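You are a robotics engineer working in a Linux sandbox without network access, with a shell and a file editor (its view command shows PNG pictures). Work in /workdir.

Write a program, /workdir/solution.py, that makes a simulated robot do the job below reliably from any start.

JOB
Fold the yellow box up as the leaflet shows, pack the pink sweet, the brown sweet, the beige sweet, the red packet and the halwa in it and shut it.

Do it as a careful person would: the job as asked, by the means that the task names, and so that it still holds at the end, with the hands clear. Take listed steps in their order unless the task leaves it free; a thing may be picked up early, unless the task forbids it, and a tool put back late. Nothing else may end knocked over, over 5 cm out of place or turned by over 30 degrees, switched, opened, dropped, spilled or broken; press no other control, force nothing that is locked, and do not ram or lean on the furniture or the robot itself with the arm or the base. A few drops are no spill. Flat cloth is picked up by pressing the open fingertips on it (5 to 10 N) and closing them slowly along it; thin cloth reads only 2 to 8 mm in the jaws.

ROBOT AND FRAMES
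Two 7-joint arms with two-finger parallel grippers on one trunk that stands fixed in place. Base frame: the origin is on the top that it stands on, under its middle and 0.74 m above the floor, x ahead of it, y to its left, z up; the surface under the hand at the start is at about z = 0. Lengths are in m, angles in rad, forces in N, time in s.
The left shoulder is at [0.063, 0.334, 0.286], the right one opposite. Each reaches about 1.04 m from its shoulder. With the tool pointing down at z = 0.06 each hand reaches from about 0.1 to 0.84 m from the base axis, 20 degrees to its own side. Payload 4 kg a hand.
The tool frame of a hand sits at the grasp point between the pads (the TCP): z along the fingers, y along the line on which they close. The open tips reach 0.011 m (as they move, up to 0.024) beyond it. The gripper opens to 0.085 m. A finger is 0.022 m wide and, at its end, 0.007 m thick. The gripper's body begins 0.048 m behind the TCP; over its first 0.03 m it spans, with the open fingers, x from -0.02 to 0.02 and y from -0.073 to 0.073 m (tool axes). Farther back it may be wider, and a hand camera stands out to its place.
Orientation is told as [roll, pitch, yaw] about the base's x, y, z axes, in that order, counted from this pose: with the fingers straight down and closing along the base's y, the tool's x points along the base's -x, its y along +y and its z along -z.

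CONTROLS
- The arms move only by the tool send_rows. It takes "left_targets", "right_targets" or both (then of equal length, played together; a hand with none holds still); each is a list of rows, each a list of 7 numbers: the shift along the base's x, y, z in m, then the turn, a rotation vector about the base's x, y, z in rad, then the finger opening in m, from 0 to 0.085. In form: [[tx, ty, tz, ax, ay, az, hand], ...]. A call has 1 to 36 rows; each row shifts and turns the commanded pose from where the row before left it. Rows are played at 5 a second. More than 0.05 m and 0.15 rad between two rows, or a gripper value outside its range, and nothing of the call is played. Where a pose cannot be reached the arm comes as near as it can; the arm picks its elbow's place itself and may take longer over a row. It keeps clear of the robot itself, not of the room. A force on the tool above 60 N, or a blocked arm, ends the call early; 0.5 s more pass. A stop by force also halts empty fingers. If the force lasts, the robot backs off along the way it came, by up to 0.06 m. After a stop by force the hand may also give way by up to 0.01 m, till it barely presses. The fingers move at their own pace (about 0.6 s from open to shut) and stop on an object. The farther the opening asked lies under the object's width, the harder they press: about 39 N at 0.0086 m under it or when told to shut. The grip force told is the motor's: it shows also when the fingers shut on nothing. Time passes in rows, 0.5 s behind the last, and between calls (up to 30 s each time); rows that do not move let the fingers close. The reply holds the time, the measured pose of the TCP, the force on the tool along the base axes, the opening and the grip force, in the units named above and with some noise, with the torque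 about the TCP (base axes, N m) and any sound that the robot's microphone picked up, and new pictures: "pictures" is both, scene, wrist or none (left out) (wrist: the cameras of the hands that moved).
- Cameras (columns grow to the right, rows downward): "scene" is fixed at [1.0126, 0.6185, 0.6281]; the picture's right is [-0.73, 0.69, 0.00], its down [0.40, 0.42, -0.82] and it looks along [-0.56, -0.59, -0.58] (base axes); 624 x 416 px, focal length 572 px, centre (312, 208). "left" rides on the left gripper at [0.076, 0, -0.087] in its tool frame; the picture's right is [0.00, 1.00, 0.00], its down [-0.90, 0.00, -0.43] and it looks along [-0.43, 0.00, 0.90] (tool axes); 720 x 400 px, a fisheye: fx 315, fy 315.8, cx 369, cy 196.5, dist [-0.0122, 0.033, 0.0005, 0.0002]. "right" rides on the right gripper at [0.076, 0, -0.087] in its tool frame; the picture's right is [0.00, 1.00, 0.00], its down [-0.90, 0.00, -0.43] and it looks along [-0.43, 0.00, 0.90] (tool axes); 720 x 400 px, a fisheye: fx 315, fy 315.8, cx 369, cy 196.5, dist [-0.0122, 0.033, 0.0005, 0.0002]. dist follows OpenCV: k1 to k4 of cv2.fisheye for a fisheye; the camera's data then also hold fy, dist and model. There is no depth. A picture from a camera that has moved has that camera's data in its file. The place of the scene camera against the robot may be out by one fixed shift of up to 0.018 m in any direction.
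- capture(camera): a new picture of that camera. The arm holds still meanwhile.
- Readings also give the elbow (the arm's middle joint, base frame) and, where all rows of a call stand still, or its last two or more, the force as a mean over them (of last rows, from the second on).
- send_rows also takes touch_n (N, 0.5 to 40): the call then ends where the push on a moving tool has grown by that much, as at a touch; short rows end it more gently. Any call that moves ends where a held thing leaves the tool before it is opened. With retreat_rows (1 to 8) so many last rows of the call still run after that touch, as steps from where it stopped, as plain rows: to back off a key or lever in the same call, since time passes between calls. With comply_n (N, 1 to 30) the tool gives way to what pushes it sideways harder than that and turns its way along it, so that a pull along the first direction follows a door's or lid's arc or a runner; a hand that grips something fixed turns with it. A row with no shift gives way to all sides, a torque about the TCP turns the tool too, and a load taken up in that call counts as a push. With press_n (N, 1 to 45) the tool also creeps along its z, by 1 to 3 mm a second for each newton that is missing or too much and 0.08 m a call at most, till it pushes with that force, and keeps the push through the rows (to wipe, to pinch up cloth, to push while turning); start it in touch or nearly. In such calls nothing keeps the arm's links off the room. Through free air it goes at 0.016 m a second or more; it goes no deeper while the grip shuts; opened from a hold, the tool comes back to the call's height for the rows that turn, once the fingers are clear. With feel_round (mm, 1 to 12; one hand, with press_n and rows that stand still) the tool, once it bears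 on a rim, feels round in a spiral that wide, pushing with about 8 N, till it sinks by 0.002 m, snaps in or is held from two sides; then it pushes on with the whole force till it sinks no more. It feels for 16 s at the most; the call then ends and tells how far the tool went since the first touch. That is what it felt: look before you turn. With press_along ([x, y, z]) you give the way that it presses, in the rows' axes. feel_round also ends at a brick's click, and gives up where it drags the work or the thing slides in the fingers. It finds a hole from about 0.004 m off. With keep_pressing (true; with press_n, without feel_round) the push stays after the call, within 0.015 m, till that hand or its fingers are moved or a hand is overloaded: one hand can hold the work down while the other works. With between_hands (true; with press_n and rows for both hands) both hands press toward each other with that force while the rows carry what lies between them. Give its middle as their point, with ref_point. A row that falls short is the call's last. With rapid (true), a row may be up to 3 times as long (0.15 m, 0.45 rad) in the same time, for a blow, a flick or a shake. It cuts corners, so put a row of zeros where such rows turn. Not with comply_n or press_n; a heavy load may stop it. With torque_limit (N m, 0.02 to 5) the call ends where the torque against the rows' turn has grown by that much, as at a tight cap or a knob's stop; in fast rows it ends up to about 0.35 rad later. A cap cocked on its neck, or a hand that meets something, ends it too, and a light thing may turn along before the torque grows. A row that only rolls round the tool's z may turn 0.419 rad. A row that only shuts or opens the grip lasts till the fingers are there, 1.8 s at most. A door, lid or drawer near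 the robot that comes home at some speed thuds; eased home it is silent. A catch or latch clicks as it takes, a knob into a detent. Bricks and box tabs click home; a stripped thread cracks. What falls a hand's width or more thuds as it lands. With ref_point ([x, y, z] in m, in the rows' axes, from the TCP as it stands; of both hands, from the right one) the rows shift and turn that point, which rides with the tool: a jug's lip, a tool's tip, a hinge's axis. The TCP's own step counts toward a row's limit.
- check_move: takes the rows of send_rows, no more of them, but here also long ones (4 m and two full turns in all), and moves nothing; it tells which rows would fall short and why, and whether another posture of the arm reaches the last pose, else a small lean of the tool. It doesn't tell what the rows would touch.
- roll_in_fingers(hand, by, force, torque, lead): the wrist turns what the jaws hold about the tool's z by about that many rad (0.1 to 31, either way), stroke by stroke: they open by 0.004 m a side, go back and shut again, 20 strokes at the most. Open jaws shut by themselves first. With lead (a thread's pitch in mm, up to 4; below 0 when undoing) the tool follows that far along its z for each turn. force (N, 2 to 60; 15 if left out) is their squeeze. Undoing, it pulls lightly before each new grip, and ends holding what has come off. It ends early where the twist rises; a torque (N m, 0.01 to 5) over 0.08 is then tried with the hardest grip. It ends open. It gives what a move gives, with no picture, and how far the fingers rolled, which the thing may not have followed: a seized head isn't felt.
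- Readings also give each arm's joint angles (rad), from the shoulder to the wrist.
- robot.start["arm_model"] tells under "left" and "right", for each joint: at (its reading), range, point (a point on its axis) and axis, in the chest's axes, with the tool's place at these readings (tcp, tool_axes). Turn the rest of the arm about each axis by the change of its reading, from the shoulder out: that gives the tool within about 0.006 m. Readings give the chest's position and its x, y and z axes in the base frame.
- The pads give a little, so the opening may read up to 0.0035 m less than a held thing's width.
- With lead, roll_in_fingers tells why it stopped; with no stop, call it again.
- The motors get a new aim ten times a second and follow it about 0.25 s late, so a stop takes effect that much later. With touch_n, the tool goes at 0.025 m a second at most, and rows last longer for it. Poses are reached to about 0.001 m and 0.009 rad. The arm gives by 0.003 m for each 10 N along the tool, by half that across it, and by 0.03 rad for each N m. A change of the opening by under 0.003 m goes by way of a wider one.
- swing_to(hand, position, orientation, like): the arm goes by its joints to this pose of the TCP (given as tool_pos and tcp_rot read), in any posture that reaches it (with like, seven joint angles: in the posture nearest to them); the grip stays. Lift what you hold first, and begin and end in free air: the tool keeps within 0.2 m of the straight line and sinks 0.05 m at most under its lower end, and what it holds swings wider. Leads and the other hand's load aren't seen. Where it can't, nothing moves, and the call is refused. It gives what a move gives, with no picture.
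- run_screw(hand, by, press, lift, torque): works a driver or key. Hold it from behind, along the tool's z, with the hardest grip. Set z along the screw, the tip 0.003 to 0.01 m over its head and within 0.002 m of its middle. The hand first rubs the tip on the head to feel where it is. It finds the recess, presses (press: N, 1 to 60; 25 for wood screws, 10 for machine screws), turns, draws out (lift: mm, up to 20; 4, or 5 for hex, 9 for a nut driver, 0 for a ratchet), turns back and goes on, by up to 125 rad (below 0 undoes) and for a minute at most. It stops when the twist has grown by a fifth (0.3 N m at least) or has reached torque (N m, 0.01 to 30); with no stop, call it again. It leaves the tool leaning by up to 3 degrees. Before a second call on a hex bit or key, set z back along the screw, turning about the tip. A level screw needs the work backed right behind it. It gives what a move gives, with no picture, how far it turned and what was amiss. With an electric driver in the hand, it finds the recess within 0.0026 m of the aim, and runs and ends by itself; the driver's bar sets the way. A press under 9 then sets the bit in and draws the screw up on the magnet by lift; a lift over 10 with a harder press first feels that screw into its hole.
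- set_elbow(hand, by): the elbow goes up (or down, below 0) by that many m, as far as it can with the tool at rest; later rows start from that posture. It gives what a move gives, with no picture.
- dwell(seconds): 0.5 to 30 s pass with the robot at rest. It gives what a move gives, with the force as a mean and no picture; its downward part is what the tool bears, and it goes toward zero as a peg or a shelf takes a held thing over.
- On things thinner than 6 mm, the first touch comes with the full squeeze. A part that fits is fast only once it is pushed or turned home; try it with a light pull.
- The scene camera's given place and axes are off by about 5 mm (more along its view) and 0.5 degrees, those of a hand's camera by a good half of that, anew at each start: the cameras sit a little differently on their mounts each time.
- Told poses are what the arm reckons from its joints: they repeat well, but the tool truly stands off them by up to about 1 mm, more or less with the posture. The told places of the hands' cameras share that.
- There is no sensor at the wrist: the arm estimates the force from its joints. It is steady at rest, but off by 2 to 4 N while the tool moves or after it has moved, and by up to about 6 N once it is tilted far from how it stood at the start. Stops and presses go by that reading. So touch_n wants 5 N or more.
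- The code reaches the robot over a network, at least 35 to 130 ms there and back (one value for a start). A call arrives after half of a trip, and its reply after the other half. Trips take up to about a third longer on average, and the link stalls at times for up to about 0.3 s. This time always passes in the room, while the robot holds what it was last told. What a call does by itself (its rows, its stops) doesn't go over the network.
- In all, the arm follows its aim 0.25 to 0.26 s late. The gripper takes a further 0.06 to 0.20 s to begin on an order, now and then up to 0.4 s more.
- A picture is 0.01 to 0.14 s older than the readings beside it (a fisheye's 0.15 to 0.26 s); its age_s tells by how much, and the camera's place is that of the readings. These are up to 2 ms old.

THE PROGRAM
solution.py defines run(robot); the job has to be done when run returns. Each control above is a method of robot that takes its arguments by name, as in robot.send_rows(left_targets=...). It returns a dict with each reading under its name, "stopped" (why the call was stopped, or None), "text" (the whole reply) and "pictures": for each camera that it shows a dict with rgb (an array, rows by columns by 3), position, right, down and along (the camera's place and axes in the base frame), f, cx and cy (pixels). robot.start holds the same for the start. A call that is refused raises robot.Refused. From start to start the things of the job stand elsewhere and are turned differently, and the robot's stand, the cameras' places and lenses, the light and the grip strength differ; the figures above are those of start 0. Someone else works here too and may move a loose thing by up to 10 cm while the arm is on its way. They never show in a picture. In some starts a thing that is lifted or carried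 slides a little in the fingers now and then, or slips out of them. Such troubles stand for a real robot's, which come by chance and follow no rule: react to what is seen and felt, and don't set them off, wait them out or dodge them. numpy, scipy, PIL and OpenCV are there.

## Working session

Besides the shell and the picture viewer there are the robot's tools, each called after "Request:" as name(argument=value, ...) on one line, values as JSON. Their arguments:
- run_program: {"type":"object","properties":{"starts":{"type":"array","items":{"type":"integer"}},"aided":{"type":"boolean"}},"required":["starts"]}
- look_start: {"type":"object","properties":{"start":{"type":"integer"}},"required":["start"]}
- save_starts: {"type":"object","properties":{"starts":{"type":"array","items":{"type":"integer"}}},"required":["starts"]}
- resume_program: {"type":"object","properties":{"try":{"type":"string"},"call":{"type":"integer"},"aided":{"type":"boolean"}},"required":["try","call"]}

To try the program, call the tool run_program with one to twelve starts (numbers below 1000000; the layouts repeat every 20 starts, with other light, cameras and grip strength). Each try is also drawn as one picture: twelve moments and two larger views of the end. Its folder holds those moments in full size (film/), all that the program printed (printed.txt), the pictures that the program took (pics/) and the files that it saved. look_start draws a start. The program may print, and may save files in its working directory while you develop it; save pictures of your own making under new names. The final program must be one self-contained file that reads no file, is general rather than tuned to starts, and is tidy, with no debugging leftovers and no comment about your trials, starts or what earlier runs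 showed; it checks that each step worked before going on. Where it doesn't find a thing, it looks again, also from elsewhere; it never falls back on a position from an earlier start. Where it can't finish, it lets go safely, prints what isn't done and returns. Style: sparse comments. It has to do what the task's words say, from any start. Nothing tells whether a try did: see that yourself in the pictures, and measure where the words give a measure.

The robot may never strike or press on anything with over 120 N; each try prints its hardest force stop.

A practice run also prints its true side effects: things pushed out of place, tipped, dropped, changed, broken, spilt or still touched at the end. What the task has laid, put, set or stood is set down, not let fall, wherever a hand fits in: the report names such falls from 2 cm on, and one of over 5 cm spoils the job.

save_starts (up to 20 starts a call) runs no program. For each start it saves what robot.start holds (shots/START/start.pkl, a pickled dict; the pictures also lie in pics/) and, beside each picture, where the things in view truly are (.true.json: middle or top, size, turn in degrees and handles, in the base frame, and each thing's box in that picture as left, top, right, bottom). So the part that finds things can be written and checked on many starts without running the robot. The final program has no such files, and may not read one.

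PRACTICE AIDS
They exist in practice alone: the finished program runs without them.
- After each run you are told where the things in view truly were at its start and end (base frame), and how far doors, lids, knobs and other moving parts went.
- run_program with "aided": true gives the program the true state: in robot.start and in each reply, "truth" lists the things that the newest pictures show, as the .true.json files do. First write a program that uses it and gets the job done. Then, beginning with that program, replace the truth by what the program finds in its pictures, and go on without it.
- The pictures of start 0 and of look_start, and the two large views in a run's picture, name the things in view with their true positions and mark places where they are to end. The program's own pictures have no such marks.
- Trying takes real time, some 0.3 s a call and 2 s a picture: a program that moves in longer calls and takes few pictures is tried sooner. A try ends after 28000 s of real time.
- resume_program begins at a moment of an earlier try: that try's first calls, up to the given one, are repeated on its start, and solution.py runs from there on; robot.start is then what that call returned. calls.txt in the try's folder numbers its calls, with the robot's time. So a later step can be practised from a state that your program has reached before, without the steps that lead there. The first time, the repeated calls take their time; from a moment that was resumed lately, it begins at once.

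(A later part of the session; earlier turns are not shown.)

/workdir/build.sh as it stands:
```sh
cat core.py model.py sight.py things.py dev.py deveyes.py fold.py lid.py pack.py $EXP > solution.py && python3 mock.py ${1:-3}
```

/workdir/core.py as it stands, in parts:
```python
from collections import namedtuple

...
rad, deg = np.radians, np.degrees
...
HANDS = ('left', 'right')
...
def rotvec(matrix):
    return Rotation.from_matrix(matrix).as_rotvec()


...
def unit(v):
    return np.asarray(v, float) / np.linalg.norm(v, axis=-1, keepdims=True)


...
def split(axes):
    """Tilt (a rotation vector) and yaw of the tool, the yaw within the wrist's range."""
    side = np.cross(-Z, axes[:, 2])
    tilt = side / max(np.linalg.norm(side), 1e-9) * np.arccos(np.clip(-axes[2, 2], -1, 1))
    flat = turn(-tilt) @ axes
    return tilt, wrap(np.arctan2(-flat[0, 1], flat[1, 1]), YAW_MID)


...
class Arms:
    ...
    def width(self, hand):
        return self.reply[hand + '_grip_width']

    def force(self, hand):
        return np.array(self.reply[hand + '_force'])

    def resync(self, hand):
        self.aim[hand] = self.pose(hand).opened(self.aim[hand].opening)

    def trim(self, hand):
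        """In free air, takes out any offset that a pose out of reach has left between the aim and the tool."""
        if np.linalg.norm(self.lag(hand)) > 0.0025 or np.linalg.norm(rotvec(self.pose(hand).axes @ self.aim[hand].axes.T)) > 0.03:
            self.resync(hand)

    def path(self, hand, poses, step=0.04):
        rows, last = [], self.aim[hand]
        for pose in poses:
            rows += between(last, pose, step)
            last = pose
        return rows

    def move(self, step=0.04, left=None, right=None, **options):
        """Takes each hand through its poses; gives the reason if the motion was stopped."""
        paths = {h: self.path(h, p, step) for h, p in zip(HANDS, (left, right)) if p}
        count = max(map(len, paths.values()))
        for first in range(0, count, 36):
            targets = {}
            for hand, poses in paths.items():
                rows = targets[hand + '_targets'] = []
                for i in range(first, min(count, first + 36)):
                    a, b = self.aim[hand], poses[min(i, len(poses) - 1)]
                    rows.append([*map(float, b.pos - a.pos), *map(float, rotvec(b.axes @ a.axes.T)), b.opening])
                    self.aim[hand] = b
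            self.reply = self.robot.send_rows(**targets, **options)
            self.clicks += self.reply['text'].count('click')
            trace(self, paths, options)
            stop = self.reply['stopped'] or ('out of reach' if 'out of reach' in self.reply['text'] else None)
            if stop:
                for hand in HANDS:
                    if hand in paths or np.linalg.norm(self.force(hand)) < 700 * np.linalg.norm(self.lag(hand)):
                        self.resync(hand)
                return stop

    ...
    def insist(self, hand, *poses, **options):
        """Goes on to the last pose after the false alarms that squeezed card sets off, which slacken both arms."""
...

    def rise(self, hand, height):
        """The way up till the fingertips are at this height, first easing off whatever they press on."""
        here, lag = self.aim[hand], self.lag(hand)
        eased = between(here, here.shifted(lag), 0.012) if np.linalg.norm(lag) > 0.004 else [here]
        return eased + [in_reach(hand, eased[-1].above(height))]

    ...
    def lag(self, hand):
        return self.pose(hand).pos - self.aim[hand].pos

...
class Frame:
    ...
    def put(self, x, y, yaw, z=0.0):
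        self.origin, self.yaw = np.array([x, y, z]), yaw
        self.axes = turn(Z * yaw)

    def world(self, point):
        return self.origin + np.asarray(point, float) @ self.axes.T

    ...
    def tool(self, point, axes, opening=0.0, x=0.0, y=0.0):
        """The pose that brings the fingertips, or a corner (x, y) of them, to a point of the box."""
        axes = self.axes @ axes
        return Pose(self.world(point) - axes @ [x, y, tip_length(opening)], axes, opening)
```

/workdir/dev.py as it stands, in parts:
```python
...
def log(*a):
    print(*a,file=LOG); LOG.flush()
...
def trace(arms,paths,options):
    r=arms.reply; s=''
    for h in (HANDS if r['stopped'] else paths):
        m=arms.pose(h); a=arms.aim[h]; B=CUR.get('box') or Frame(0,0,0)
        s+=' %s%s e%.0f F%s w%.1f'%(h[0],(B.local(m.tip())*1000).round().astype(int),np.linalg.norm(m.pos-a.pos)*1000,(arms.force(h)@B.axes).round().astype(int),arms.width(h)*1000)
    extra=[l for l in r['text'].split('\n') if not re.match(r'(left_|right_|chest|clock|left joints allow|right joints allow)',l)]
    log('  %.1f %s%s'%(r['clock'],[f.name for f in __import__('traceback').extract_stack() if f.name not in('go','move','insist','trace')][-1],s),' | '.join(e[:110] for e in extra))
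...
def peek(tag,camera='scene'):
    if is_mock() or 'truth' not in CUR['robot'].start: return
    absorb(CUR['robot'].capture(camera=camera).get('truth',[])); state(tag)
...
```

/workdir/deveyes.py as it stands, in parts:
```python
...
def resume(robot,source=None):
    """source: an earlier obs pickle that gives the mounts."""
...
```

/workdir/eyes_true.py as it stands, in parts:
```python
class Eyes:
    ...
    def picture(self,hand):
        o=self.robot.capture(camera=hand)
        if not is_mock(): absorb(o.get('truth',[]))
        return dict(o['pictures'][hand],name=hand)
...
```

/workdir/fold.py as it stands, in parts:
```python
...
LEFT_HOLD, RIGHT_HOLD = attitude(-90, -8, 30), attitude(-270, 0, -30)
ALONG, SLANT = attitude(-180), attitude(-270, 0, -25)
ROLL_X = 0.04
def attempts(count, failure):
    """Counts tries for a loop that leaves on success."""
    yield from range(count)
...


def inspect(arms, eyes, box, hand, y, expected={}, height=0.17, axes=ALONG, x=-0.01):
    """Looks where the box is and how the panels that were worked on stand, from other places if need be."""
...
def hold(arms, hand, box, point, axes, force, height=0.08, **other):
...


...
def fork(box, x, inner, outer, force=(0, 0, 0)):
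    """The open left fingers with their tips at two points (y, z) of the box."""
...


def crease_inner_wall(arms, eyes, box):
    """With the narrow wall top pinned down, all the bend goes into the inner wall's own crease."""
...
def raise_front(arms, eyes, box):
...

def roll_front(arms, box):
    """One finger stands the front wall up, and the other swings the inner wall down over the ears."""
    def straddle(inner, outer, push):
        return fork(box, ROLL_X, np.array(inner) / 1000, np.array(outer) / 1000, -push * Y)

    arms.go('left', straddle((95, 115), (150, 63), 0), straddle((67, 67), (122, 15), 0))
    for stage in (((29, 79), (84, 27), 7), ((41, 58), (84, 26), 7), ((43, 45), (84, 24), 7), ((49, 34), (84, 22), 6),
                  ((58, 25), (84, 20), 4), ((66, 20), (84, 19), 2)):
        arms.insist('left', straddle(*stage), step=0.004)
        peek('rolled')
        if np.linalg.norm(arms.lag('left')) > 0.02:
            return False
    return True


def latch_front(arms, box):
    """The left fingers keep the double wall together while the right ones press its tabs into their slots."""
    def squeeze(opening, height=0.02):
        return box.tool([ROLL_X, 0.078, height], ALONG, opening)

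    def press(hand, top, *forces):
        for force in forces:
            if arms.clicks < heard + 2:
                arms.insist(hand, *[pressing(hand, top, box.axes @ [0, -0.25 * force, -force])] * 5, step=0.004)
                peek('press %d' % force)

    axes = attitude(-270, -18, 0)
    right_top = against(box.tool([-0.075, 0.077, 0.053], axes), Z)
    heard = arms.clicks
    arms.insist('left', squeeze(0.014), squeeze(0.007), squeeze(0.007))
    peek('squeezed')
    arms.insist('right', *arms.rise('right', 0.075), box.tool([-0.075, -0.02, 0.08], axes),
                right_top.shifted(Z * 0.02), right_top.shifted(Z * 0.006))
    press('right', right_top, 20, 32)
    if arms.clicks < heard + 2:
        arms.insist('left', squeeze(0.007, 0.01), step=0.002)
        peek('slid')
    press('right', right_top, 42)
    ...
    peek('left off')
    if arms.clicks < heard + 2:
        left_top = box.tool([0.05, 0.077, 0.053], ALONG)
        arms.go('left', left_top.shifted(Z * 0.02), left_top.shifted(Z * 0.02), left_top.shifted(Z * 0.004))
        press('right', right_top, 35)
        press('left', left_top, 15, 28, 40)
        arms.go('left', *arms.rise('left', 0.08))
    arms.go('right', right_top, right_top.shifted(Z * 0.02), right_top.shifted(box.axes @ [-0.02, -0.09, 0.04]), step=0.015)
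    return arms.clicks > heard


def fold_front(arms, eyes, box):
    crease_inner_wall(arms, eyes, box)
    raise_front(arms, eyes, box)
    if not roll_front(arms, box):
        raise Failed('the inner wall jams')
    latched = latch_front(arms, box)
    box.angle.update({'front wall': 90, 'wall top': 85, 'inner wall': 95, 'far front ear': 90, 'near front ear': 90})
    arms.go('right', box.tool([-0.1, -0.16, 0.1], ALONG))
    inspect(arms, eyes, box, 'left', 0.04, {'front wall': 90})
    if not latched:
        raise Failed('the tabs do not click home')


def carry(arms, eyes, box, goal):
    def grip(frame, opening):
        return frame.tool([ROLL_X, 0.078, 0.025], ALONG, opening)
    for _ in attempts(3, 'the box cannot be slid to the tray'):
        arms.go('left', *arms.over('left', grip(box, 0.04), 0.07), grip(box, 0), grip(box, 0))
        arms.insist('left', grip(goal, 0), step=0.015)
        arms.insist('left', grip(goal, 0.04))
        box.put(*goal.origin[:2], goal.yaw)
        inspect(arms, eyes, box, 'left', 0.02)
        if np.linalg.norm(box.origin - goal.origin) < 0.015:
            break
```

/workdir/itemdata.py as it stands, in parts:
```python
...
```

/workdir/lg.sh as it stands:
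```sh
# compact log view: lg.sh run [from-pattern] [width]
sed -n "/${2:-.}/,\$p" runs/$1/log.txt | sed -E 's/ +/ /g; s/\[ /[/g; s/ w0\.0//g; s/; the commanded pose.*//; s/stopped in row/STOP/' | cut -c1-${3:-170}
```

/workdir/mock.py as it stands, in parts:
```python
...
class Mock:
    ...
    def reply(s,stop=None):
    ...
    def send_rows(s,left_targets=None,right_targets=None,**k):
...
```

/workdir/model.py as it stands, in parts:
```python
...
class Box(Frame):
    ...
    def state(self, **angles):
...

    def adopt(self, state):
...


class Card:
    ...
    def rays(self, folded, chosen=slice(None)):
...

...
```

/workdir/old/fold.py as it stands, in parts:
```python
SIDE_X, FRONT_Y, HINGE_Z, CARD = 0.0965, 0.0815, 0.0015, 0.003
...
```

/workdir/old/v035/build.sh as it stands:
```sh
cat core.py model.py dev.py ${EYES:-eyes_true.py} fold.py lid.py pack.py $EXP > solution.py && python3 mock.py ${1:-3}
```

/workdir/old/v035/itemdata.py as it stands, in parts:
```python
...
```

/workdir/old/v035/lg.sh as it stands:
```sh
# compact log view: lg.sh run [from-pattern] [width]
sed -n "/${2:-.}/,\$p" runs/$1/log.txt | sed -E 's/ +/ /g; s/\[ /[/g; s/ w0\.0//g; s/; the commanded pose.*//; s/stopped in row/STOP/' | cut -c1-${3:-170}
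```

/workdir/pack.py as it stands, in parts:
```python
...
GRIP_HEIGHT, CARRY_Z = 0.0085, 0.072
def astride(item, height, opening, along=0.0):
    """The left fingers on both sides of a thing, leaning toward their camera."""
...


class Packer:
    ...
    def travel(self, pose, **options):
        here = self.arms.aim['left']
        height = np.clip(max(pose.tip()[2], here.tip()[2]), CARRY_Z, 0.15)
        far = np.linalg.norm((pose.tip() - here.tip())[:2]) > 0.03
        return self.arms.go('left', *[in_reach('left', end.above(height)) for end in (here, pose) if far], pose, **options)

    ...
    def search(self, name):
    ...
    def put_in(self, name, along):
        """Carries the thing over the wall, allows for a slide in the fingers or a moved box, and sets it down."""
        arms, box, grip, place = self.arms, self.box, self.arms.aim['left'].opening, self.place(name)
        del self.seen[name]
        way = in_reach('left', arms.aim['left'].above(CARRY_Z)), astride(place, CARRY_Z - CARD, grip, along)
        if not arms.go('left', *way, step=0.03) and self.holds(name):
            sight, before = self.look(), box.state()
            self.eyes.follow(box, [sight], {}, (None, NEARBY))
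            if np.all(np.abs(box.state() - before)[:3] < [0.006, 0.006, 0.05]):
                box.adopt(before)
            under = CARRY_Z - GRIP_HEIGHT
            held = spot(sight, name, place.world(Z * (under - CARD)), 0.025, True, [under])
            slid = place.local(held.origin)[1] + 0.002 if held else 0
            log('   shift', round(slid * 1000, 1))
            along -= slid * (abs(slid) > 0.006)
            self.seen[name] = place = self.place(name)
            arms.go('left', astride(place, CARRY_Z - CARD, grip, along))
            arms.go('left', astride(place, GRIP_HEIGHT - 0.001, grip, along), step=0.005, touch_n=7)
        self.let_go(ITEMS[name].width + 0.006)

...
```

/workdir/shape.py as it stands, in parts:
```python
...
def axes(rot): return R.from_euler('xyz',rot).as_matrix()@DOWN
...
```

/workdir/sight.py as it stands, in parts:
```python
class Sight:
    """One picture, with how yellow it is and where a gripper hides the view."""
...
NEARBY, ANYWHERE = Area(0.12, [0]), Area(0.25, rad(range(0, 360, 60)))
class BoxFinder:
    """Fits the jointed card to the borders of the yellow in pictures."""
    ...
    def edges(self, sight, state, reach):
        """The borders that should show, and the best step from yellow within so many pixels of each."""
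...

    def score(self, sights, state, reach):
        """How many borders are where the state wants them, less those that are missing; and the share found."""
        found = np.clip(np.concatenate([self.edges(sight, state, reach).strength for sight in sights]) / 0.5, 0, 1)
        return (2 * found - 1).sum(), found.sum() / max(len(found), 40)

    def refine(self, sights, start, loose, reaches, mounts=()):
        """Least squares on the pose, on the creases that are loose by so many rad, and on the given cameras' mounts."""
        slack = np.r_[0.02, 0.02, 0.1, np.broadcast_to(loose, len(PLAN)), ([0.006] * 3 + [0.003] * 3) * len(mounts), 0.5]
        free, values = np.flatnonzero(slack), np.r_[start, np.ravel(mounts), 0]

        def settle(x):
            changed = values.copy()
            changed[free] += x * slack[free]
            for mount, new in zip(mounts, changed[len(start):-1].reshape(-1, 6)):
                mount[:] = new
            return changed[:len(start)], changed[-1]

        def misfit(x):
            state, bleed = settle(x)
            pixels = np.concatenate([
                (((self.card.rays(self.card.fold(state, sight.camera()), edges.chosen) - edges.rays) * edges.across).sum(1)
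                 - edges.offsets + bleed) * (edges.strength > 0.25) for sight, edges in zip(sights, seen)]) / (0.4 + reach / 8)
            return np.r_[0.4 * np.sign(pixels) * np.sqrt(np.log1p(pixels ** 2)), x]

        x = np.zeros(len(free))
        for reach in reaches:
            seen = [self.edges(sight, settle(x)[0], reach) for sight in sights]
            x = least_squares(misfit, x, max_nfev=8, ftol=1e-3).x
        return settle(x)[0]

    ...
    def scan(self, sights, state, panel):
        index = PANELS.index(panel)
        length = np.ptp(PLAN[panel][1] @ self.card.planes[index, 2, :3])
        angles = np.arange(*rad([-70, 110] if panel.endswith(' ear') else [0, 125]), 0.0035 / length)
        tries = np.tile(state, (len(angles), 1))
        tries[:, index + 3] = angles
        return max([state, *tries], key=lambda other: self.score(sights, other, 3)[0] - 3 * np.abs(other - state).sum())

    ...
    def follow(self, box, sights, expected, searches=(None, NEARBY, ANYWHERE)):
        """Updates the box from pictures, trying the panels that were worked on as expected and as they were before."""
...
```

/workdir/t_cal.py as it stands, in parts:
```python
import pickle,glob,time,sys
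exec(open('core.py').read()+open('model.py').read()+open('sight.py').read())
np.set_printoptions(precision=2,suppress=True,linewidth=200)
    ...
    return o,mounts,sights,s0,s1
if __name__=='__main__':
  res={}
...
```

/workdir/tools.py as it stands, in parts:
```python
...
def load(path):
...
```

```bash
cd /workdir && mkdir -p old/v036 && cp *.py old/v036/ && python3 - <<'EOF'
import re
s=open('core.py').read()
a=s.index("    def move(self, step=0.04"); b=s.index("    def rise(self")
s=s[:a]+'''    def move(self, step=0.04, left=None, right=None, again=4, **options):
        """Takes each hand through its poses; gives the reason if the motion was stopped."""
        paths = {h: self.path(h, p, step) for h, p in zip(HANDS, (left, right)) if p}
        count = max(map(len, paths.values()))
        for first in range(0, count, 36):
            targets = {}
            for hand, poses in paths.items():
                rows = targets[hand + '_targets'] = []
                for i in range(first, min(count, first + 36)):
                    a, b = self.aim[hand], poses[min(i, len(poses) - 1)]
                    rows.append([*map(float, b.pos - a.pos), *map(float, rotvec(b.axes @ a.axes.T)), b.opening])
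                    self.aim[hand] = b
            self.reply = self.robot.send_rows(**targets, **options)
            trace(self, paths, options)
            text = self.reply['text']
            self.clicks += text.count('click')
            stop = self.reply['stopped'] or ('out of reach' if 'out of reach' in text else None)
            if not stop:
                continue
            slack = {h: [self.aim[h]] for h in HANDS
                     if h not in paths and np.linalg.norm(self.force(h)) < 700 * np.linalg.norm(self.lag(h))}
            for hand in (*paths, *slack):
                self.resync(hand)
            # Card that slides between the fingers sets off the alarm for a lost load, which slackens both arms.
            alarm = re.search(r'row (\\d+).*left the tool', text)
            if alarm and slack and again >= 0:
                self.move(0.012, again=-1, **slack)
            if alarm and again > 0:
                rest = {h: poses[min(first + int(alarm[1]), len(poses) - 1):] for h, poses in paths.items()}
                return self.move(step, again=again - 1, **rest, **options)
            return stop

    def go(self, hand, *poses, **options):
        return self.move(**{hand: poses}, **options)

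'''+s[b:]
s=s.replace("from collections import namedtuple","import re\nfrom collections import namedtuple")
open('core.py','w').write(s)
for f in ('fold.py','lid.py'):
    s=open(f).read().replace('arms.insist(','arms.go(')
    open(f,'w').write(s)
s=open('pack.py').read()
s=s.replace("if not arms.go('left', *way, step=0.03) and","if not arms.go('left', *way, step=0.03, again=-1) and")
s=s.replace("""            arms.go('left', astride(place, CARRY_Z - CARD, grip, along))
            arms.go('left', astride(place, GRIP_HEIGHT - 0.001, grip, along), step=0.005, touch_n=7)""","""            arms.go('left', astride(place, CARRY_Z - CARD, grip, along), again=-1)
            arms.go('left', astride(place, GRIP_HEIGHT - 0.001, grip, along), step=0.005, touch_n=7, again=-1)""")
open('pack.py','w').write(s)
s=open('fold.py').read()
a=s.index("def roll_front"); b=s.index("def latch_front")
s=s[:a]+'''def roll_front(arms, box):
    """One finger stands the front wall up, and the other swings the inner wall down over the ears."""
    def straddle(inner, outer, push=0):
        return fork(box, ROLL_X, np.array(inner) / 1000, np.array(outer) / 1000, -push * Y)

    arms.go('left', straddle((95, 115), (150, 63)), straddle((67, 67), (122, 15)))
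    for *stage, widest in (((29, 79), (84, 27), 7, 90), ((41, 58), (84, 26), 7, 70), ((43, 45), (84, 24), 7, 60),
                           ((49, 34), (84, 22), 6, 47), ((58, 25), (84, 20), 4, 39), ((66, 20), (84, 19), 2, 35)):
        stop = arms.go('left', straddle(*stage), step=0.004, again=0)
        peek('rolled')
        if not stop and (np.linalg.norm(arms.lag('left')) > 0.02 or arms.width('left') > widest / 1000):
            arms.go('left', *[straddle((22, 45), (95, 28))] * 2, straddle((60, 90), (135, 55)), straddle((95, 125), (165, 85)),
                    step=0.012)
            return False
    return True


'''+s[b:]
a=s.index("def fold_front"); b=s.index("def carry")
s=s[:a]+'''def fold_front(arms, eyes, box):
    crease_inner_wall(arms, eyes, box)
    raise_front(arms, eyes, box)
    arms.clicks = 0
    for attempt in attempts(4, 'the tabs do not click home'):
        if attempt:
            hold(arms, 'right', box, (0, -0.02), RIGHT_HOLD, [0, 8, -35])
        if roll_front(arms, box):
            latch_front(arms, box)
        if arms.clicks:
            box.angle.update({'front wall': 90, 'wall top': 85, 'inner wall': 95, 'far front ear': 90, 'near front ear': 90})
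        arms.go('right', *arms.rise('right', 0.08), box.tool([-0.1, -0.16, 0.1], ALONG))
        inspect(arms, eyes, box, 'left', 0.04, {'front wall': 90})
        if arms.clicks >= (2 if attempt < 2 else 1):
            break


'''+s[b:]
s=s.replace("    heard = arms.clicks\n","").replace("arms.clicks < heard + 2","arms.clicks < 2").replace("    return arms.clicks > heard\n","")
open('fold.py','w').write(s)
EOF
cat > exp.py <<'EOF'
MOUNTS={26:[[0.1,0.2,-0.2,1,-1.5,6.2],[-0.4,0.2,-0.1,1.6,0.8,-0.2]],28:[[0.1,-0.2,0,-0.5,0.3,2],[-0.3,0,0.3,-0.6,3.3,5.4]]}
def run(robot):
    arms, eyes, box = resume(robot, MOUNTS[26])
    try:
        hold(arms, 'right', box, (0, -0.02), RIGHT_HOLD, [0, 8, -35])
        inspect(arms, eyes, box, 'left', 0.17, {'front wall': 50, 'inner wall': 84})
        f=box.axes@[0,8,-35]
        arms.go('right', arms.aim['right'], press_n=36, press_along=list(map(float,unit(f))), keep_pressing=True)
        log(arms.reply['text'])
        ok=roll_front(arms, box); log('roll',ok)
        if ok: latch_front(arms, box)
        arms.go('right', *arms.rise('right', 0.08), box.tool([-0.1, -0.16, 0.1], ALONG))
        inspect(arms, eyes, box, 'left', 0.04, {'front wall': 90})
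    except Failed as failure:
        log('FAILED', failure)
    log('real', time.time() - T0)
EOF
EXP=exp.py sh build.sh 3; grep -n '' runs/036_start28/calls.txt | awk '$2>238 && $2<243'
```

```text
ok: t=42 calls=18 pics=2
97:97 239.3 s send_rows
98:98 239.3 s capture
99:99 241.8 s send_rows
```

Request:
resume_program(try="036_start26", call=93, aided=true)

```text
start 26: the program ran to its end; ended at 295 s after 37 calls; force stops 0; side effects: none; picture: runs/037_start26/film.png
truly, at the start (base frame, m): yellow box middle [0.54, -0.09, 0.002], turned -170.0 degrees; sweet middle [0.55, 0.163, 0.014], turned 104.0 degrees; yellow box inside top [0.54, -0.091, 0.003], turned -170.0 degrees; sweet middle [0.527, 0.255, 0.014], turned 104.0 degrees; sweet middle [0.503, 0.347, 0.013], turned 104.0 degrees; red packet middle [0.594, 0.321, 0.014], turned 104.0 degrees; halwa middle [0.619, 0.224, 0.015], turned 14.0 degrees; yellow box right side middle [0.421, -0.11, 0.002], turned to 0.0 degrees (shut 90.0, open 0.0); yellow box right front ear middle [0.403, -0.004, 0.002], turned to -0.0 degrees (shut 90.0, open 0.0); yellow box front wall middle [0.522, 0.015, 0.002], turned to -0.0 degrees (shut 90.0, open 0.0); sweet tray middle [0.568, 0.263, 0.005], turned 14.0 degrees; yellow box wall top middle [0.518, 0.042, 0.002], turned to -0.0 degrees (shut 90.0, open 0.0); yellow box inner wall middle [0.513, 0.068, 0.002], turned to -0.0 degrees (shut 90.0, open 0.0); yellow box right back ear middle [0.439, -0.214, 0.002], turned to 0.0 degrees (shut 90.0, open 0.0); sweet box leaflet middle [0.235, -0.19, 0.133], turned 92.0 degrees; yellow box back wall middle [0.558, -0.194, 0.002], turned to -0.0 degrees (shut 90.0, open 0.0)
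truly, at the end (base frame, m): yellow box middle [0.57, -0.144, 0.002], turned -179.0 degrees; sweet middle [0.55, 0.163, 0.014], turned 104.0 degrees; yellow box inside top [0.57, -0.146, 0.003], turned -179.0 degrees; sweet middle [0.527, 0.255, 0.014], turned 104.0 degrees; sweet middle [0.503, 0.347, 0.013], turned 104.0 degrees; red packet middle [0.594, 0.321, 0.014], turned 104.0 degrees; halwa middle [0.619, 0.224, 0.015], turned 14.0 degrees; yellow box right back ear middle [0.502, -0.227, 0.026], turned to 83.6 degrees (shut 90.0, open 0.0); yellow box right lid wing middle [0.464, -0.356, 0.002], turned to 0.6 degrees (shut 90.0, open 0.0); yellow box wall top middle [0.568, -0.066, 0.05], turned to 84.1 degrees (shut 90.0, open 0.0); yellow box lid middle [0.575, -0.351, 0.002], turned to 0.0 degrees (shut 90.0, open 0.0); yellow box back wall middle [0.572, -0.25, 0.002], turned to -0.0 degrees (shut 90.0, open 0.0); yellow box inner wall middle [0.568, -0.07, 0.027], turned to 95.0 degrees (shut 90.0, open 0.0); yellow box front wall middle [0.568, -0.063, 0.026], turned to 89.4 degrees (shut 90.0, open 0.0); yellow box right front ear middle [0.501, -0.068, 0.026], turned to 89.6 degrees (shut 90.0, open 0.0); yellow box right side middle [0.473, -0.147, 0.026], turned to 89.1 degrees (shut 90.0, open 0.0)
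truly, parts that move: yellow box right side turns from 90 (shut) to 0 (open) degrees: 0 at the start, 0 to 156.6 on the way, 89.1 at the end; yellow box right front ear turns from 90 (shut) to 0 (open) degrees: -0 at the start, -64.8 to 145.3 on the way, 89.6 at the end; yellow box front wall turns from 90 (shut) to 0 (open) degrees: -0 at the start, -0.3 to 90.6 on the way, 89.4 at the end; yellow box wall top turns from 90 (shut) to 0 (open) degrees: -0 at the start, -0 to 85.7 on the way, 84.1 at the end; yellow box inner wall turns from 90 (shut) to 0 (open) degrees: -0 at the start, -0.6 to 146.3 on the way, 95 at the end; yellow box right back ear turns from 90 (shut) to 0 (open) degrees: 0 at the start, -64.7 to 146.5 on the way, 83.6 at the end; yellow box back wall turns from 90 (shut) to 0 (open) degrees: -0 at the start, -0 to 0.2 on the way, -0 at the end; yellow box lid turns from 90 (shut) to 0 (open) degrees: 0 at the start, -0.2 to 0 on the way, 0 at the end
```

```bash
cd /workdir && sh lg.sh 037_start26 . 170 | grep -v 'joint\|^chest\|elbow\|torque\|grip_w\|grasp'
```

```text
 254.7 resume r[-8 -18 43] e26 F[0 0 -1] 
# resumed (573 -142 1 t0) fw=51 iw=86 fs=86 ffe=84 fbe=83 ns=86 nfe=84 nbe=84
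 257.3 hold r[0 -19 8] e24 F[-1 -8 37] 
 258.5 inspect l[-10 169 170] e1 F[1 0 -1] 
 follow None 0.77
# LOOK1 (569 -142 1) err (-0.7 -1.6 0.1) fw=46/51 iw=32/85
 259.8 run r[3 -19 8] e24 F[2 -7 35] 
clock: 259.8
left_tool_pos: [0.5595, 0.027, 0.1938]
left_tcp_rot: [0.0, 0.003, -3.117]
left_force: [1.4, 0.4, -1.0]
right_tool_pos: [0.5725, -0.1734, 0.0284]
right_tcp_rot: [-0.026, -0.529, 1.597]
right_force: [1.8, -7.4, 34.9]
right_still pressing with: 36
 262.0 roll_front l[39 92 41] e1 F[-1 0 -2] w75.5 
 265.0 roll_front l[39 53 53] e4 F[1 7 -3] w77.1 
# rolled (569 -142 1 t0) fw=90 ffe=90
 266.3 roll_front l[39 59 43] e4 F[0 10 1] w55.0 
# rolled (569 -142 1 t0) wt=2 iw=88
 267.7 roll_front l[39 61 37] e5 F[2 9 2] w46.1 
# rolled (569 -142 1 t0) iw=103
 268.8 roll_front l[39 64 32] e5 F[-1 9 6] w38.1 
# rolled (569 -142 1 t0) wt=4 iw=116
 270.5 roll_front l[39 68 28] e5 F[0 8 5] w28.8 
# rolled (569 -142 1 t0) wt=8 iw=129
 272.3 roll_front l[39 71 26] e6 F[-1 6 7] w22.4 
# rolled (569 -142 1 t0) wt=23
roll True
 274.5 latch_front l[39 74 26] e6 F[-1 3 4] w15.4 
# squeezed (570 -142 1 t0) wt=40 iw=125
 277.8 latch_front r[-76 75 62] e1 F[-1 0 -1] 
 280.4 press r[-77 73 54] e14 F[-1 3 20] 
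# press 20 (570 -144 1 t0) wt=60 iw=120 fs=88 ns=88 nfe=90
 282.6 press r[-77 73 52] e21 F[-2 5 31] 
# press 32 (570 -144 1 t0) wt=78 iw=102
 284.5 latch_front l[39 77 19] e9 F[-1 4 11] w9.6 heard: click, click
# slid (570 -144 1 t0) wt=82 iw=98
 286.0 latch_front l[38 77 20] e2 F[0 2 -2] w49.9 
 287.0 latch_front l[38 78 74] e1 F[1 1 -1] w49.9 
# left off (570 -145 1 t0) wt=86 iw=95
 289.9 latch_front r[-96 -12 97] e2 F[0 0 1] 
 293.5 run r[-101 -159 102] e2 F[1 1 0] 
 295.2 inspect l[-12 40 169] e1 F[2 1 -4] 
 follow None 0.81
# LOOK2 (570 -144 1) err (-3.3 -1.6 0.3) fw=92/89 wt=0/84 iw=32/95
real 855.8807516098022
```

```bash
cd /workdir && cat t_fol.py t_h.py; python3 -c "
import pickle,numpy as np
o=pickle.load(open('runs/037_start26/obs001.pkl','rb'))
print(o['expected'],np.degrees(o['before'][2:]).round(),o['before'][:2],o['pose'],o['angles'])
o=pickle.load(open('runs/036_start26/obs012.pkl','rb'))
print(o['expected'],np.degrees(o['before'][2:]).round(),o['before'][:2],o['pose'],o['angles'])
"
```

```text
from t_cal import *
def short(p): return ''.join(w[0] for w in p.split()) if ' ' in p else p
EXPECT={'side':88,'ear':82,'inner wall':43,'front wall':50,'wing':102,'flap':59,'back wall':42,'lid':43}
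ims=[]
for run in sys.argv[1:]:
    cal='030_start11' if run[:3] in('031','032','033','034') else run
    _,mounts,*_=calibrate(cal)
    for f in sorted(glob.glob(f'runs/{run}/obs*.pkl')):
        o=pickle.load(open(f,'rb'))
        if o['kind']!='follow': continue
        box=Box(); box.put(*o['before'][:3]); box.angle.update(o['before'][3])
        exp={p:(-30 if p.endswith(' ear') and 'side' in o['panels'][0] else [v for k,v in EXPECT.items() if p.endswith(k)][0]) for p in o['panels']}
        if len(exp)==4: exp={p:v for p,v in sorted(exp.items(),key=lambda kv:not kv[0].endswith('side'))}
        if o['panels']==('front wall',): exp={}; 
        if 'flap' in exp and len(exp)>1: exp={'back wall':88,'lid':68,'flap':59}
        sights=[Sight(p,mounts[p['name']]) for p in o['pictures']]
        t=time.time(); ok=F.follow(box,sights,exp)
        if not ok: box.adopt(F.last)
        d=(box.state()[:3]-o['pose'])*[1000,1000,deg(1)]
        print(f[5:-4],ok,'%.1fs'%(time.time()-t),np.array(F.score(sights,box.state())),d.round(1),' '.join('%s=%.0f/%.0f'%(short(p),box.angle[p],a) for p,a in o['angles'].items() if p in exp or abs(a-box.angle[p])>4))
        im=draw(sights[0],box.state()); cv2.putText(im,f[5:-4],(5,40),0,1.2,(0,255,255),2); cv2.imwrite('v/f_%s_%s.png'%(run,f[-7:-4]),im)
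exec(open('itemdata.py').read()+open('things.py').read().split('def spot')[0])
import sys
res={}
for tag,p,it,o in run_views('035_start2[1578]'):
    n=o['name']; t=it[n]; c=np.array(t['centre']); kind=ITEMS[n]
    if o['span']>0.2 or np.linalg.norm(c[:2]-o['centre'][:2])>0.03: continue
    s=Sight(p,o['mount']); cam=s.camera()[0]; top=c+Z*kind.height/2; yaw=rad(t['yaw']+(0 if n=='red packet' else 90))
    hs=np.arange(-0.025,0.026,0.005); f=[]
    for h in hs:
        q=top+(cam-top)*h/(cam[2]-top[2]); f.append(match(s,kind,q,0.005,0.001,[yaw])[0])
    res.setdefault((n,round(cam[2]-top[2],2)//0.04),[]).append('%+d'%(hs[np.argmax(f)]*1000)+('(t%d z%d)'%(t['tilt'],c[2]*1000) if t['tilt']>3 or 0.03<c[2]<0.05 else ''))
for k in sorted(res): print(k,' '.join(res[k]))
{'front wall': 50, 'inner wall': 84} [ 1.  0. 51.  0. 86.  0.  0.  0. 86. 84. 83.  0.  0. 86. 84. 84.  0.  0.] [ 0.573 -0.142] (np.float64(0.569), np.float64(-0.142), np.float64(0.017453292519943098)) {'floor': 0.0, 'front wall': 50.6, 'wall top': 0.0, 'inner wall': 85.4, 'back wall': 0.2, 'lid': 0.0, 'flap': 0.0, 'far side': 86.2, 'far front ear': 84.1, 'far back ear': 82.6, 'far tab': 0.0, 'far wing': 0.0, 'near side': 86.1, 'near front ear': 84.1, 'near back ear': 83.6, 'near tab': 0.0, 'near wing': 0.0}
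{'front wall': 50, 'inner wall': 84} [ 1.  0.  0.  0. 86.  0.  0.  0. 93. 83. 84.  0.  0. 91. 84. 86.  0.  0.] [ 0.57359905 -0.14539546] (np.float64(0.573), np.float64(-0.142), np.float64(0.017453292519943098)) {'floor': 0.0, 'front wall': 50.9, 'wall top': 1.4, 'inner wall': 85.5, 'back wall': 0.2, 'lid': -0.2, 'flap': 0.0, 'far side': 86.2, 'far front ear': 84.2, 'far back ear': 82.7, 'far tab': 0.0, 'far wing': 0.0, 'near side': 86.1, 'near front ear': 84.2, 'near back ear': 83.6, 'near tab': 0.0, 'near wing': 0.7}
```

```bash
cd /workdir && sed -n 1,34p t_cal.py | head -20; cat > t_rep.py <<'EOF'
import sys,glob,pickle,time
def log(*a): pass
exec(open('core.py').read()+open('model.py').read()+open('sight.py').read())
def short(p): return ''.join(w[0] for w in p.split()) if ' ' in p else p
F=BoxFinder(); F.tolerance=2.5
def load(f):
    o=pickle.load(open(f,'rb'))
    if o['kind']!='follow': return None,None
    return o,[Sight(p,m) for p,m in zip(o['pictures'],o['mounts'])]
def pix(s,rays):
    l=s.picture; x,y,z=rays.T; r=np.hypot(x,y)+1e-9; a=np.arctan2(r,z)
    b=a*np.polyval([*l['dist'][::-1],1],a**2) if l.get('model')=='fisheye' else np.tan(a)
    return np.c_[l['cx']+s.f*b*x/r,l['cy']+l.get('fy',s.f)*b*y/r]
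def draw(s,state):
    im=cv2.resize(s.picture['rgb'][:,:,::-1].copy(),None,fx=1.5,fy=1.5); e=F.edges(s,state,2.5)
    for p,k in zip(pix(s,e.rays),e.strength): cv2.circle(im,tuple(np.int32(p*1.5)),2,(0,255,0) if k>0.3 else (0,0,255),-1)
    return im
def replay(f,shift=(0,0,0)):
    o,S=load(f)
    if not o: return
    box=Box(); st=o['before'].copy(); st[:3]+=shift; box.adopt(st)
    ok=F.follow(box,S,o['expected'],(None,NEARBY))
    d=(box.state()[:3]-o['pose'])*[1000,1000,deg(1)]
    return o,S,box,ok,d,F.score(S,box.state(),2.5)
if __name__=='__main__':
    ims=[]
    for f in sys.argv[1:]:
        o,S,box,ok,d,sc=replay(f)
        print(f,ok,np.round(sc,2),d.round(1),' '.join('%s=%.0f/%.0f'%(short(p),box.angle[p],a) for p,a in o['angles'].items() if p in o['expected'] or abs(a-box.angle[p])>4))
        ims.append(draw(S[0],box.state()))
    cv2.imwrite('v/a.png',np.vstack(ims))
EOF
python3 t_rep.py runs/037_start26/obs001.pkl runs/036_start26/obs012.pkl
```

```text
import pickle,glob,time,sys
exec(open('core.py').read()+open('model.py').read()+open('sight.py').read())
np.set_printoptions(precision=2,suppress=True,linewidth=200)
F=BoxFinder()
def draw(sight,state,reach=3):
    im=cv2.resize(sight.picture['rgb'][:,:,::-1],None,fx=2,fy=2,interpolation=cv2.INTER_CUBIC)
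    e=F.edges(sight,state,reach); H,W=sight.yellow.shape
    uv=sight.sample(np.float32(np.dstack(np.meshgrid(np.arange(W),np.arange(H)))),e.rays) if len(e.rays) else []
    for p,s in zip(uv,e.strength): cv2.circle(im,(int(p[0]*2+1),int(p[1]*2+1)),2,(255,0,0) if s>0.25 else (0,0,255),-1)
    return im
def calibrate(run):
    o=[o for o in (pickle.load(open(f,'rb')) for f in sorted(glob.glob(f'runs/{run}/obs*.pkl'))) if o['kind']=='calibrate'][0]
    mounts={h:np.zeros(6) for h in HANDS}
    sights=[Sight(p,mounts[p['name']]) for p in o['pictures']]
    st=np.r_[o['pose'],np.zeros(len(PLAN))]
    s0=F.refine(sights,st,0,(14,6))
    s1=F.refine(sights,s0,0,(8,4,3,2),list(mounts.values()))
    return o,mounts,sights,s0,s1
if __name__=='__main__':
  res={}
runs/037_start26/obs001.pkl True [139.42   0.77] [-0.7 -1.6  0.1] fw=46/51 iw=32/85
runs/036_start26/obs012.pkl True [134.38   0.99] [-0.7 -1.9 -0.3] fw=51/51 iw=87/86
```

View /workdir/v/a.png

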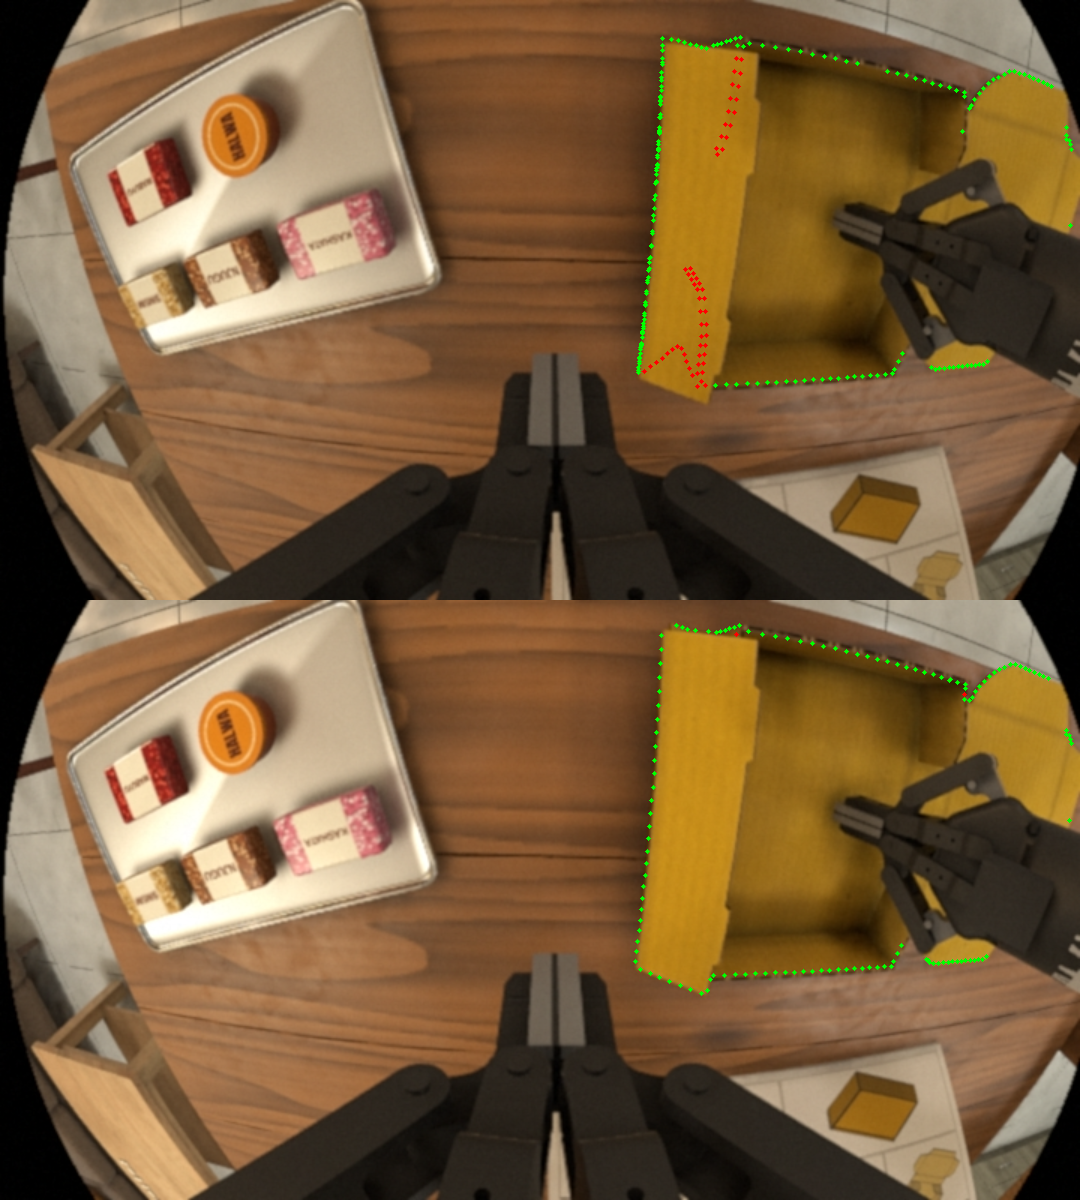

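```bash
cd /workdir && nproc && sed -i 's/return (2 \* found - 1).sum(), found.sum()/return (found - MISS * (1 - found)).sum(), found.sum()/' sight.py && cat > t_bat.py <<'EOF'
import os; os.environ['OMP_NUM_THREADS']=os.environ['OPENBLAS_NUM_THREADS']='1'
import t_rep; from t_rep import *
from multiprocessing import Pool
cv2.setNumThreads(1)
def job(a):
    f,k,miss=a; t_rep.MISS=miss
    rng=np.random.default_rng(hash((len(f),k,int(f[-7:-4])))%2**31)
    r=replay(f,rng.normal(0,1,3)*[0.003,0.003,0.015]*(k>0))
    if not r: return
    o,S,box,ok,d,sc=r
    bad=['%s=%.0f/%.0f'%(short(p),box.angle[p],a) for p,a in o['angles'].items() if p in o['expected'] and abs(a-box.angle[p])>6 and not (p.endswith('back ear') and a<0)]
    return f,k,ok,d,sc[1],bad
if __name__=='__main__':
    fs=[f for f in sorted(sum([glob.glob(f'runs/{p}/obs*.pkl') for p in sys.argv[2:]],[]))]
    fs=[f for f in fs if (o:=pickle.load(open(f,'rb')))['kind']=='follow' and np.abs(o['mounts'][0]).sum()>0]
    for miss in map(float,sys.argv[1].split(',')):
        with Pool(4) as P: R=[r for r in P.map(job,[(f,k,miss) for f in fs for k in range(2)]) if r]
        D=np.array([r[3] for r in R if r[2]]); print('MISS',miss,len(R),'mean',D.mean(0).round(2),'sd',D.std(0).round(2),'min share',min(r[4] for r in R).round(2))
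        for f,k,ok,d,sh,bad in R:
            if not ok or bad or np.abs(d[:2]).max()>4.5: print('  ',f[5:-4],k,ok,d.round(1),round(sh,2),*bad)
EOF
time python3 t_bat.py 1,2,3 '036_*' '037_*'
```

```text
2
MISS 1.0 252 mean [-0.04 -0.98 -0.14] sd [1.1  1.45 0.4 ] min share 0.77
   036_start26/obs013 0 True [-2.5 -3.   0. ] 0.92 fw=38/52
   036_start26/obs013 1 True [-2.4 -3.   0. ] 0.92 fw=38/52
   037_start26/obs001 0 True [-0.7 -1.6  0.1] 0.77 iw=32/85
   037_start26/obs001 1 True [-0.7 -1.7  0.1] 0.77 iw=32/85
MISS 2.0 252 mean [-0.04 -0.98 -0.14] sd [1.1  1.45 0.4 ] min share 0.79
   036_start26/obs013 0 True [-2.5 -3.   0. ] 0.92 fw=38/52
   036_start26/obs013 1 True [-2.4 -3.   0. ] 0.92 fw=38/52
   036_start28/obs009 0 True [-0.7  2.5 -0.3] 0.93 nfe=91/83
   036_start28/obs009 1 True [-0.7  2.4 -0.3] 0.93 nfe=91/83
   036_start28/obs017 0 True [ 1.  -1.9 -0.6] 0.94 fw=94/102
   036_start28/obs017 1 True [ 1.1 -1.9 -0.6] 0.94 fw=94/102
   037_start26/obs002 0 True [-3.4 -1.2  0.4] 0.89 fw=117/89
   037_start26/obs002 1 True [-3.4 -1.2  0.4] 0.89 fw=117/89
MISS 3.0 252 mean [-0.03 -0.97 -0.14] sd [1.11 1.45 0.4 ] min share 0.79
   036_start21/obs017 0 True [ 1.4 -1.9 -0.4] 0.94 fw=92/102
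   036_start21/obs017 1 True [ 1.4 -1.9 -0.4] 0.94 fw=92/102
   036_start22/obs020 0 True [ 1.  -0.8  0.2] 0.96 fw=92/102
   036_start22/obs020 1 True [ 1.  -0.8  0.2] 0.96 fw=92/102
   036_start26/obs007 0 True [-0.6 -1.9  0.1] 0.95 nbe=-34/84
   036_start26/obs007 1 True [-0.6 -1.9  0.1] 0.95 nbe=-34/84
   036_start26/obs013 0 True [-2.8 -3.1  0.1] 0.91 fw=90/52
   036_start26/obs013 1 True [-2.8 -3.1  0.1] 0.91 fw=90/52
   036_start28/obs009 0 True [-0.6  2.3 -0.3] 0.95 nfe=-36/83
   036_start28/obs009 1 True [-0.6  2.4 -0.3] 0.95 nfe=-36/83
   036_start28/obs017 0 True [ 1.  -1.9 -0.6] 0.94 fw=94/102
   036_start28/obs017 1 True [ 1.1 -1.9 -0.6] 0.94 fw=94/102
   036_start33/obs017 0 True [-1.6 -1.5  0.2] 0.96 fw=92/102
   036_start33/obs017 1 True [-1.6 -1.5  0.2] 0.96 fw=92/102
   037_start26/obs002 0 True [-3.3 -1.3  0.3] 0.89 fw=122/89
   037_start26/obs002 1 True [-3.4 -1.2  0.4] 0.89 fw=117/89
real	1m46.235s
user	3m27.939s
sys	0m2.195s
```

```bash
cd /workdir && python3 - <<'EOF'
s=open('sight.py').read()
a=s.index("    def score("); b=s.index("    def refine(")
s=s[:a]+'''    def score(self, sights, state, reach):
        """How much border is where the state wants it, less what is missing; and the share found."""
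        seen = [self.edges(sight, state, reach) for sight in sights]
        found = np.concatenate([np.clip(edges.strength / 0.5, 0, 1) for edges in seen])
        crowding = np.concatenate([np.exp((edges.rays @ edges.rays.T - 1) * (sight.f / 5) ** 2).sum(1)
                                   for sight, edges in zip(sights, seen)])
        return ((found - MISS * (1 - found)) / crowding).sum(), found.sum() / max(len(found), 40)

'''+s[b:]
s=s.replace("[0] - 3 * np.abs(other - state).sum())","[0] - 2 * np.abs(other - state).sum())")
open('sight.py','w').write(s)
EOF
time python3 t_bat.py 1,1.4 '036_*' '037_*'
```

```text
MISS 1.0 252 mean [-0.04 -0.97 -0.14] sd [1.09 1.45 0.39] min share 0.79
   036_start26/obs013 0 True [-2.4 -2.8  0. ] 0.92 fw=39/52
   036_start26/obs013 1 True [-2.4 -2.8  0. ] 0.92 fw=39/52
   037_start26/obs002 0 True [-3.4 -1.2  0.4] 0.89 fw=117/89
   037_start26/obs002 1 True [-3.4 -1.2  0.4] 0.89 fw=117/89
MISS 1.4 252 mean [-0.04 -0.98 -0.14] sd [1.09 1.45 0.39] min share 0.79
   036_start26/obs013 0 True [-2.4 -2.8  0. ] 0.92 fw=39/52
   036_start26/obs013 1 True [-2.4 -2.8  0. ] 0.92 fw=39/52
   037_start26/obs002 0 True [-3.4 -1.2  0.4] 0.89 fw=117/89
   037_start26/obs002 1 True [-3.4 -1.2  0.4] 0.89 fw=117/89
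real	1m23.503s
user	2m43.299s
sys	0m1.322s
```

```bash
cd /workdir && sed -i 's/(found - MISS \* (1 - found))/(2.2 * found - 1.2)/' sight.py && cat > exp.py <<'EOF'
MOUNTS={26:[[0.1,0.2,-0.2,1,-1.5,6.2],[-0.4,0.2,-0.1,1.6,0.8,-0.2]],28:[[0.1,-0.2,0,-0.5,0.3,2],[-0.3,0,0.3,-0.6,3.3,5.4]]}
def run(robot):
    arms, eyes, box = resume(robot, MOUNTS[26])
    def straddle(inner, outer, push=0):
        return fork(box, ROLL_X, np.array(inner) / 1000, np.array(outer) / 1000, -push * Y)
    try:
      for k in range(5):
        hold(arms, 'right', box, (0, -0.02), RIGHT_HOLD, [0, 8, -35])
        inspect(arms, eyes, box, 'left', 0.17, {'front wall': 50, 'inner wall': 84})
        f=box.axes@[0,8,-35]
        arms.go('right', arms.aim['right'], press_n=36, press_along=list(map(float,unit(f))), keep_pressing=True)
        box.put(*box.world([0,(-0.001,0.001,-0.002,0.002,0)[k],0])[:2],box.yaw)
        ok=roll_front(arms, box); log('roll',ok)
        if ok and k<4:
            arms.go('left', *[straddle((22, 45), (95, 28))] * 2, straddle((60, 90), (135, 55)), straddle((95, 125), (165, 85)),
                    step=0.012)
            peek('off')
        if ok and k==4: latch_front(arms, box)
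        arms.go('right', *arms.rise('right', 0.08)); arms.trim('right')
      inspect(arms, eyes, box, 'left', 0.04, {'front wall': 90})
    except Failed as failure:
        log('FAILED', failure)
    log('real', time.time() - T0)
EOF
EXP=exp.py sh build.sh 3
```

```text
ok: t=118 calls=66 pics=6
```

Request:
resume_program(try="036_start26", call=93, aided=true)

```text
start 26: the program ran to its end; ended at 396 s after 129 calls; force stops 0; side effects: none; picture: runs/038_start26/film.png
truly, at the start (base frame, m): yellow box middle [0.54, -0.09, 0.002], turned -170.0 degrees; sweet middle [0.55, 0.163, 0.014], turned 104.0 degrees; yellow box inside top [0.54, -0.091, 0.003], turned -170.0 degrees; sweet middle [0.527, 0.255, 0.014], turned 104.0 degrees; sweet middle [0.503, 0.347, 0.013], turned 104.0 degrees; red packet middle [0.594, 0.321, 0.014], turned 104.0 degrees; halwa middle [0.619, 0.224, 0.015], turned 14.0 degrees; yellow box right side middle [0.421, -0.11, 0.002], turned to 0.0 degrees (shut 90.0, open 0.0); yellow box right front ear middle [0.403, -0.004, 0.002], turned to -0.0 degrees (shut 90.0, open 0.0); yellow box front wall middle [0.522, 0.015, 0.002], turned to -0.0 degrees (shut 90.0, open 0.0); sweet tray middle [0.568, 0.263, 0.005], turned 14.0 degrees; yellow box wall top middle [0.518, 0.042, 0.002], turned to -0.0 degrees (shut 90.0, open 0.0); yellow box inner wall middle [0.513, 0.068, 0.002], turned to -0.0 degrees (shut 90.0, open 0.0); yellow box right back ear middle [0.439, -0.214, 0.002], turned to 0.0 degrees (shut 90.0, open 0.0); sweet box leaflet middle [0.235, -0.19, 0.133], turned 92.0 degrees; yellow box back wall middle [0.558, -0.194, 0.002], turned to -0.0 degrees (shut 90.0, open 0.0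)
truly, at the end (base frame, m): yellow box middle [0.569, -0.143, 0.002], turned -179.0 degrees; sweet middle [0.55, 0.163, 0.014], turned 104.0 degrees; yellow box inside top [0.569, -0.144, 0.003], turned -179.0 degrees; sweet middle [0.527, 0.255, 0.014], turned 104.0 degrees; sweet middle [0.503, 0.347, 0.013], turned 104.0 degrees; red packet middle [0.594, 0.321, 0.014], turned 104.0 degrees; halwa middle [0.619, 0.224, 0.015], turned 14.0 degrees; yellow box right side middle [0.472, -0.145, 0.026], turned to 89.6 degrees (shut 90.0, open 0.0); yellow box right back ear middle [0.501, -0.225, 0.026], turned to 83.5 degrees (shut 90.0, open 0.0); yellow box wall top middle [0.567, -0.064, 0.049], turned to 91.2 degrees (shut 90.0, open 0.0); yellow box inner wall middle [0.567, -0.068, 0.026], turned to 87.9 degrees (shut 90.0, open 0.0); yellow box front wall middle [0.567, -0.061, 0.026], turned to 89.4 degrees (shut 90.0, open 0.0); yellow box back wall middle [0.571, -0.248, 0.002], turned to -0.1 degrees (shut 90.0, open 0.0); yellow box left side middle [0.666, -0.141, 0.026], turned to 89.6 degrees (shut 90.0, open 0.0); yellow box left back ear middle [0.641, -0.223, 0.026], turned to 82.5 degrees (shut 90.0, open 0.0); sweet box leaflet middle [0.235, -0.19, 0.133], turned 92.0 degrees
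truly, parts that move: yellow box right side turns from 90 (shut) to 0 (open) degrees: 0 at the start, 0 to 89.6 on the way, 89.6 at the end; yellow box right front ear turns from 90 (shut) to 0 (open) degrees: -0 at the start, -0 to 90.2 on the way, 89.6 at the end; yellow box front wall turns from 90 (shut) to 0 (open) degrees: -0 at the start, -0 to 90.7 on the way, 89.4 at the end; yellow box wall top turns from 90 (shut) to 0 (open) degrees: -0 at the start, -0 to 92.7 on the way, 91.2 at the end; yellow box inner wall turns from 90 (shut) to 0 (open) degrees: -0 at the start, -0 to 128.9 on the way, 87.9 at the end; yellow box right back ear turns from 90 (shut) to 0 (open) degrees: 0 at the start, 0 to 83.6 on the way, 83.5 at the end; yellow box back wall turns from 90 (shut) to 0 (open) degrees: -0 at the start, -0.1 to 0.2 on the way, -0.1 at the end; yellow box left back ear turns from 90 (shut) to 0 (open) degrees: 82.7 at the start, 82.5 to 82.7 on the way, 82.5 at the end
```

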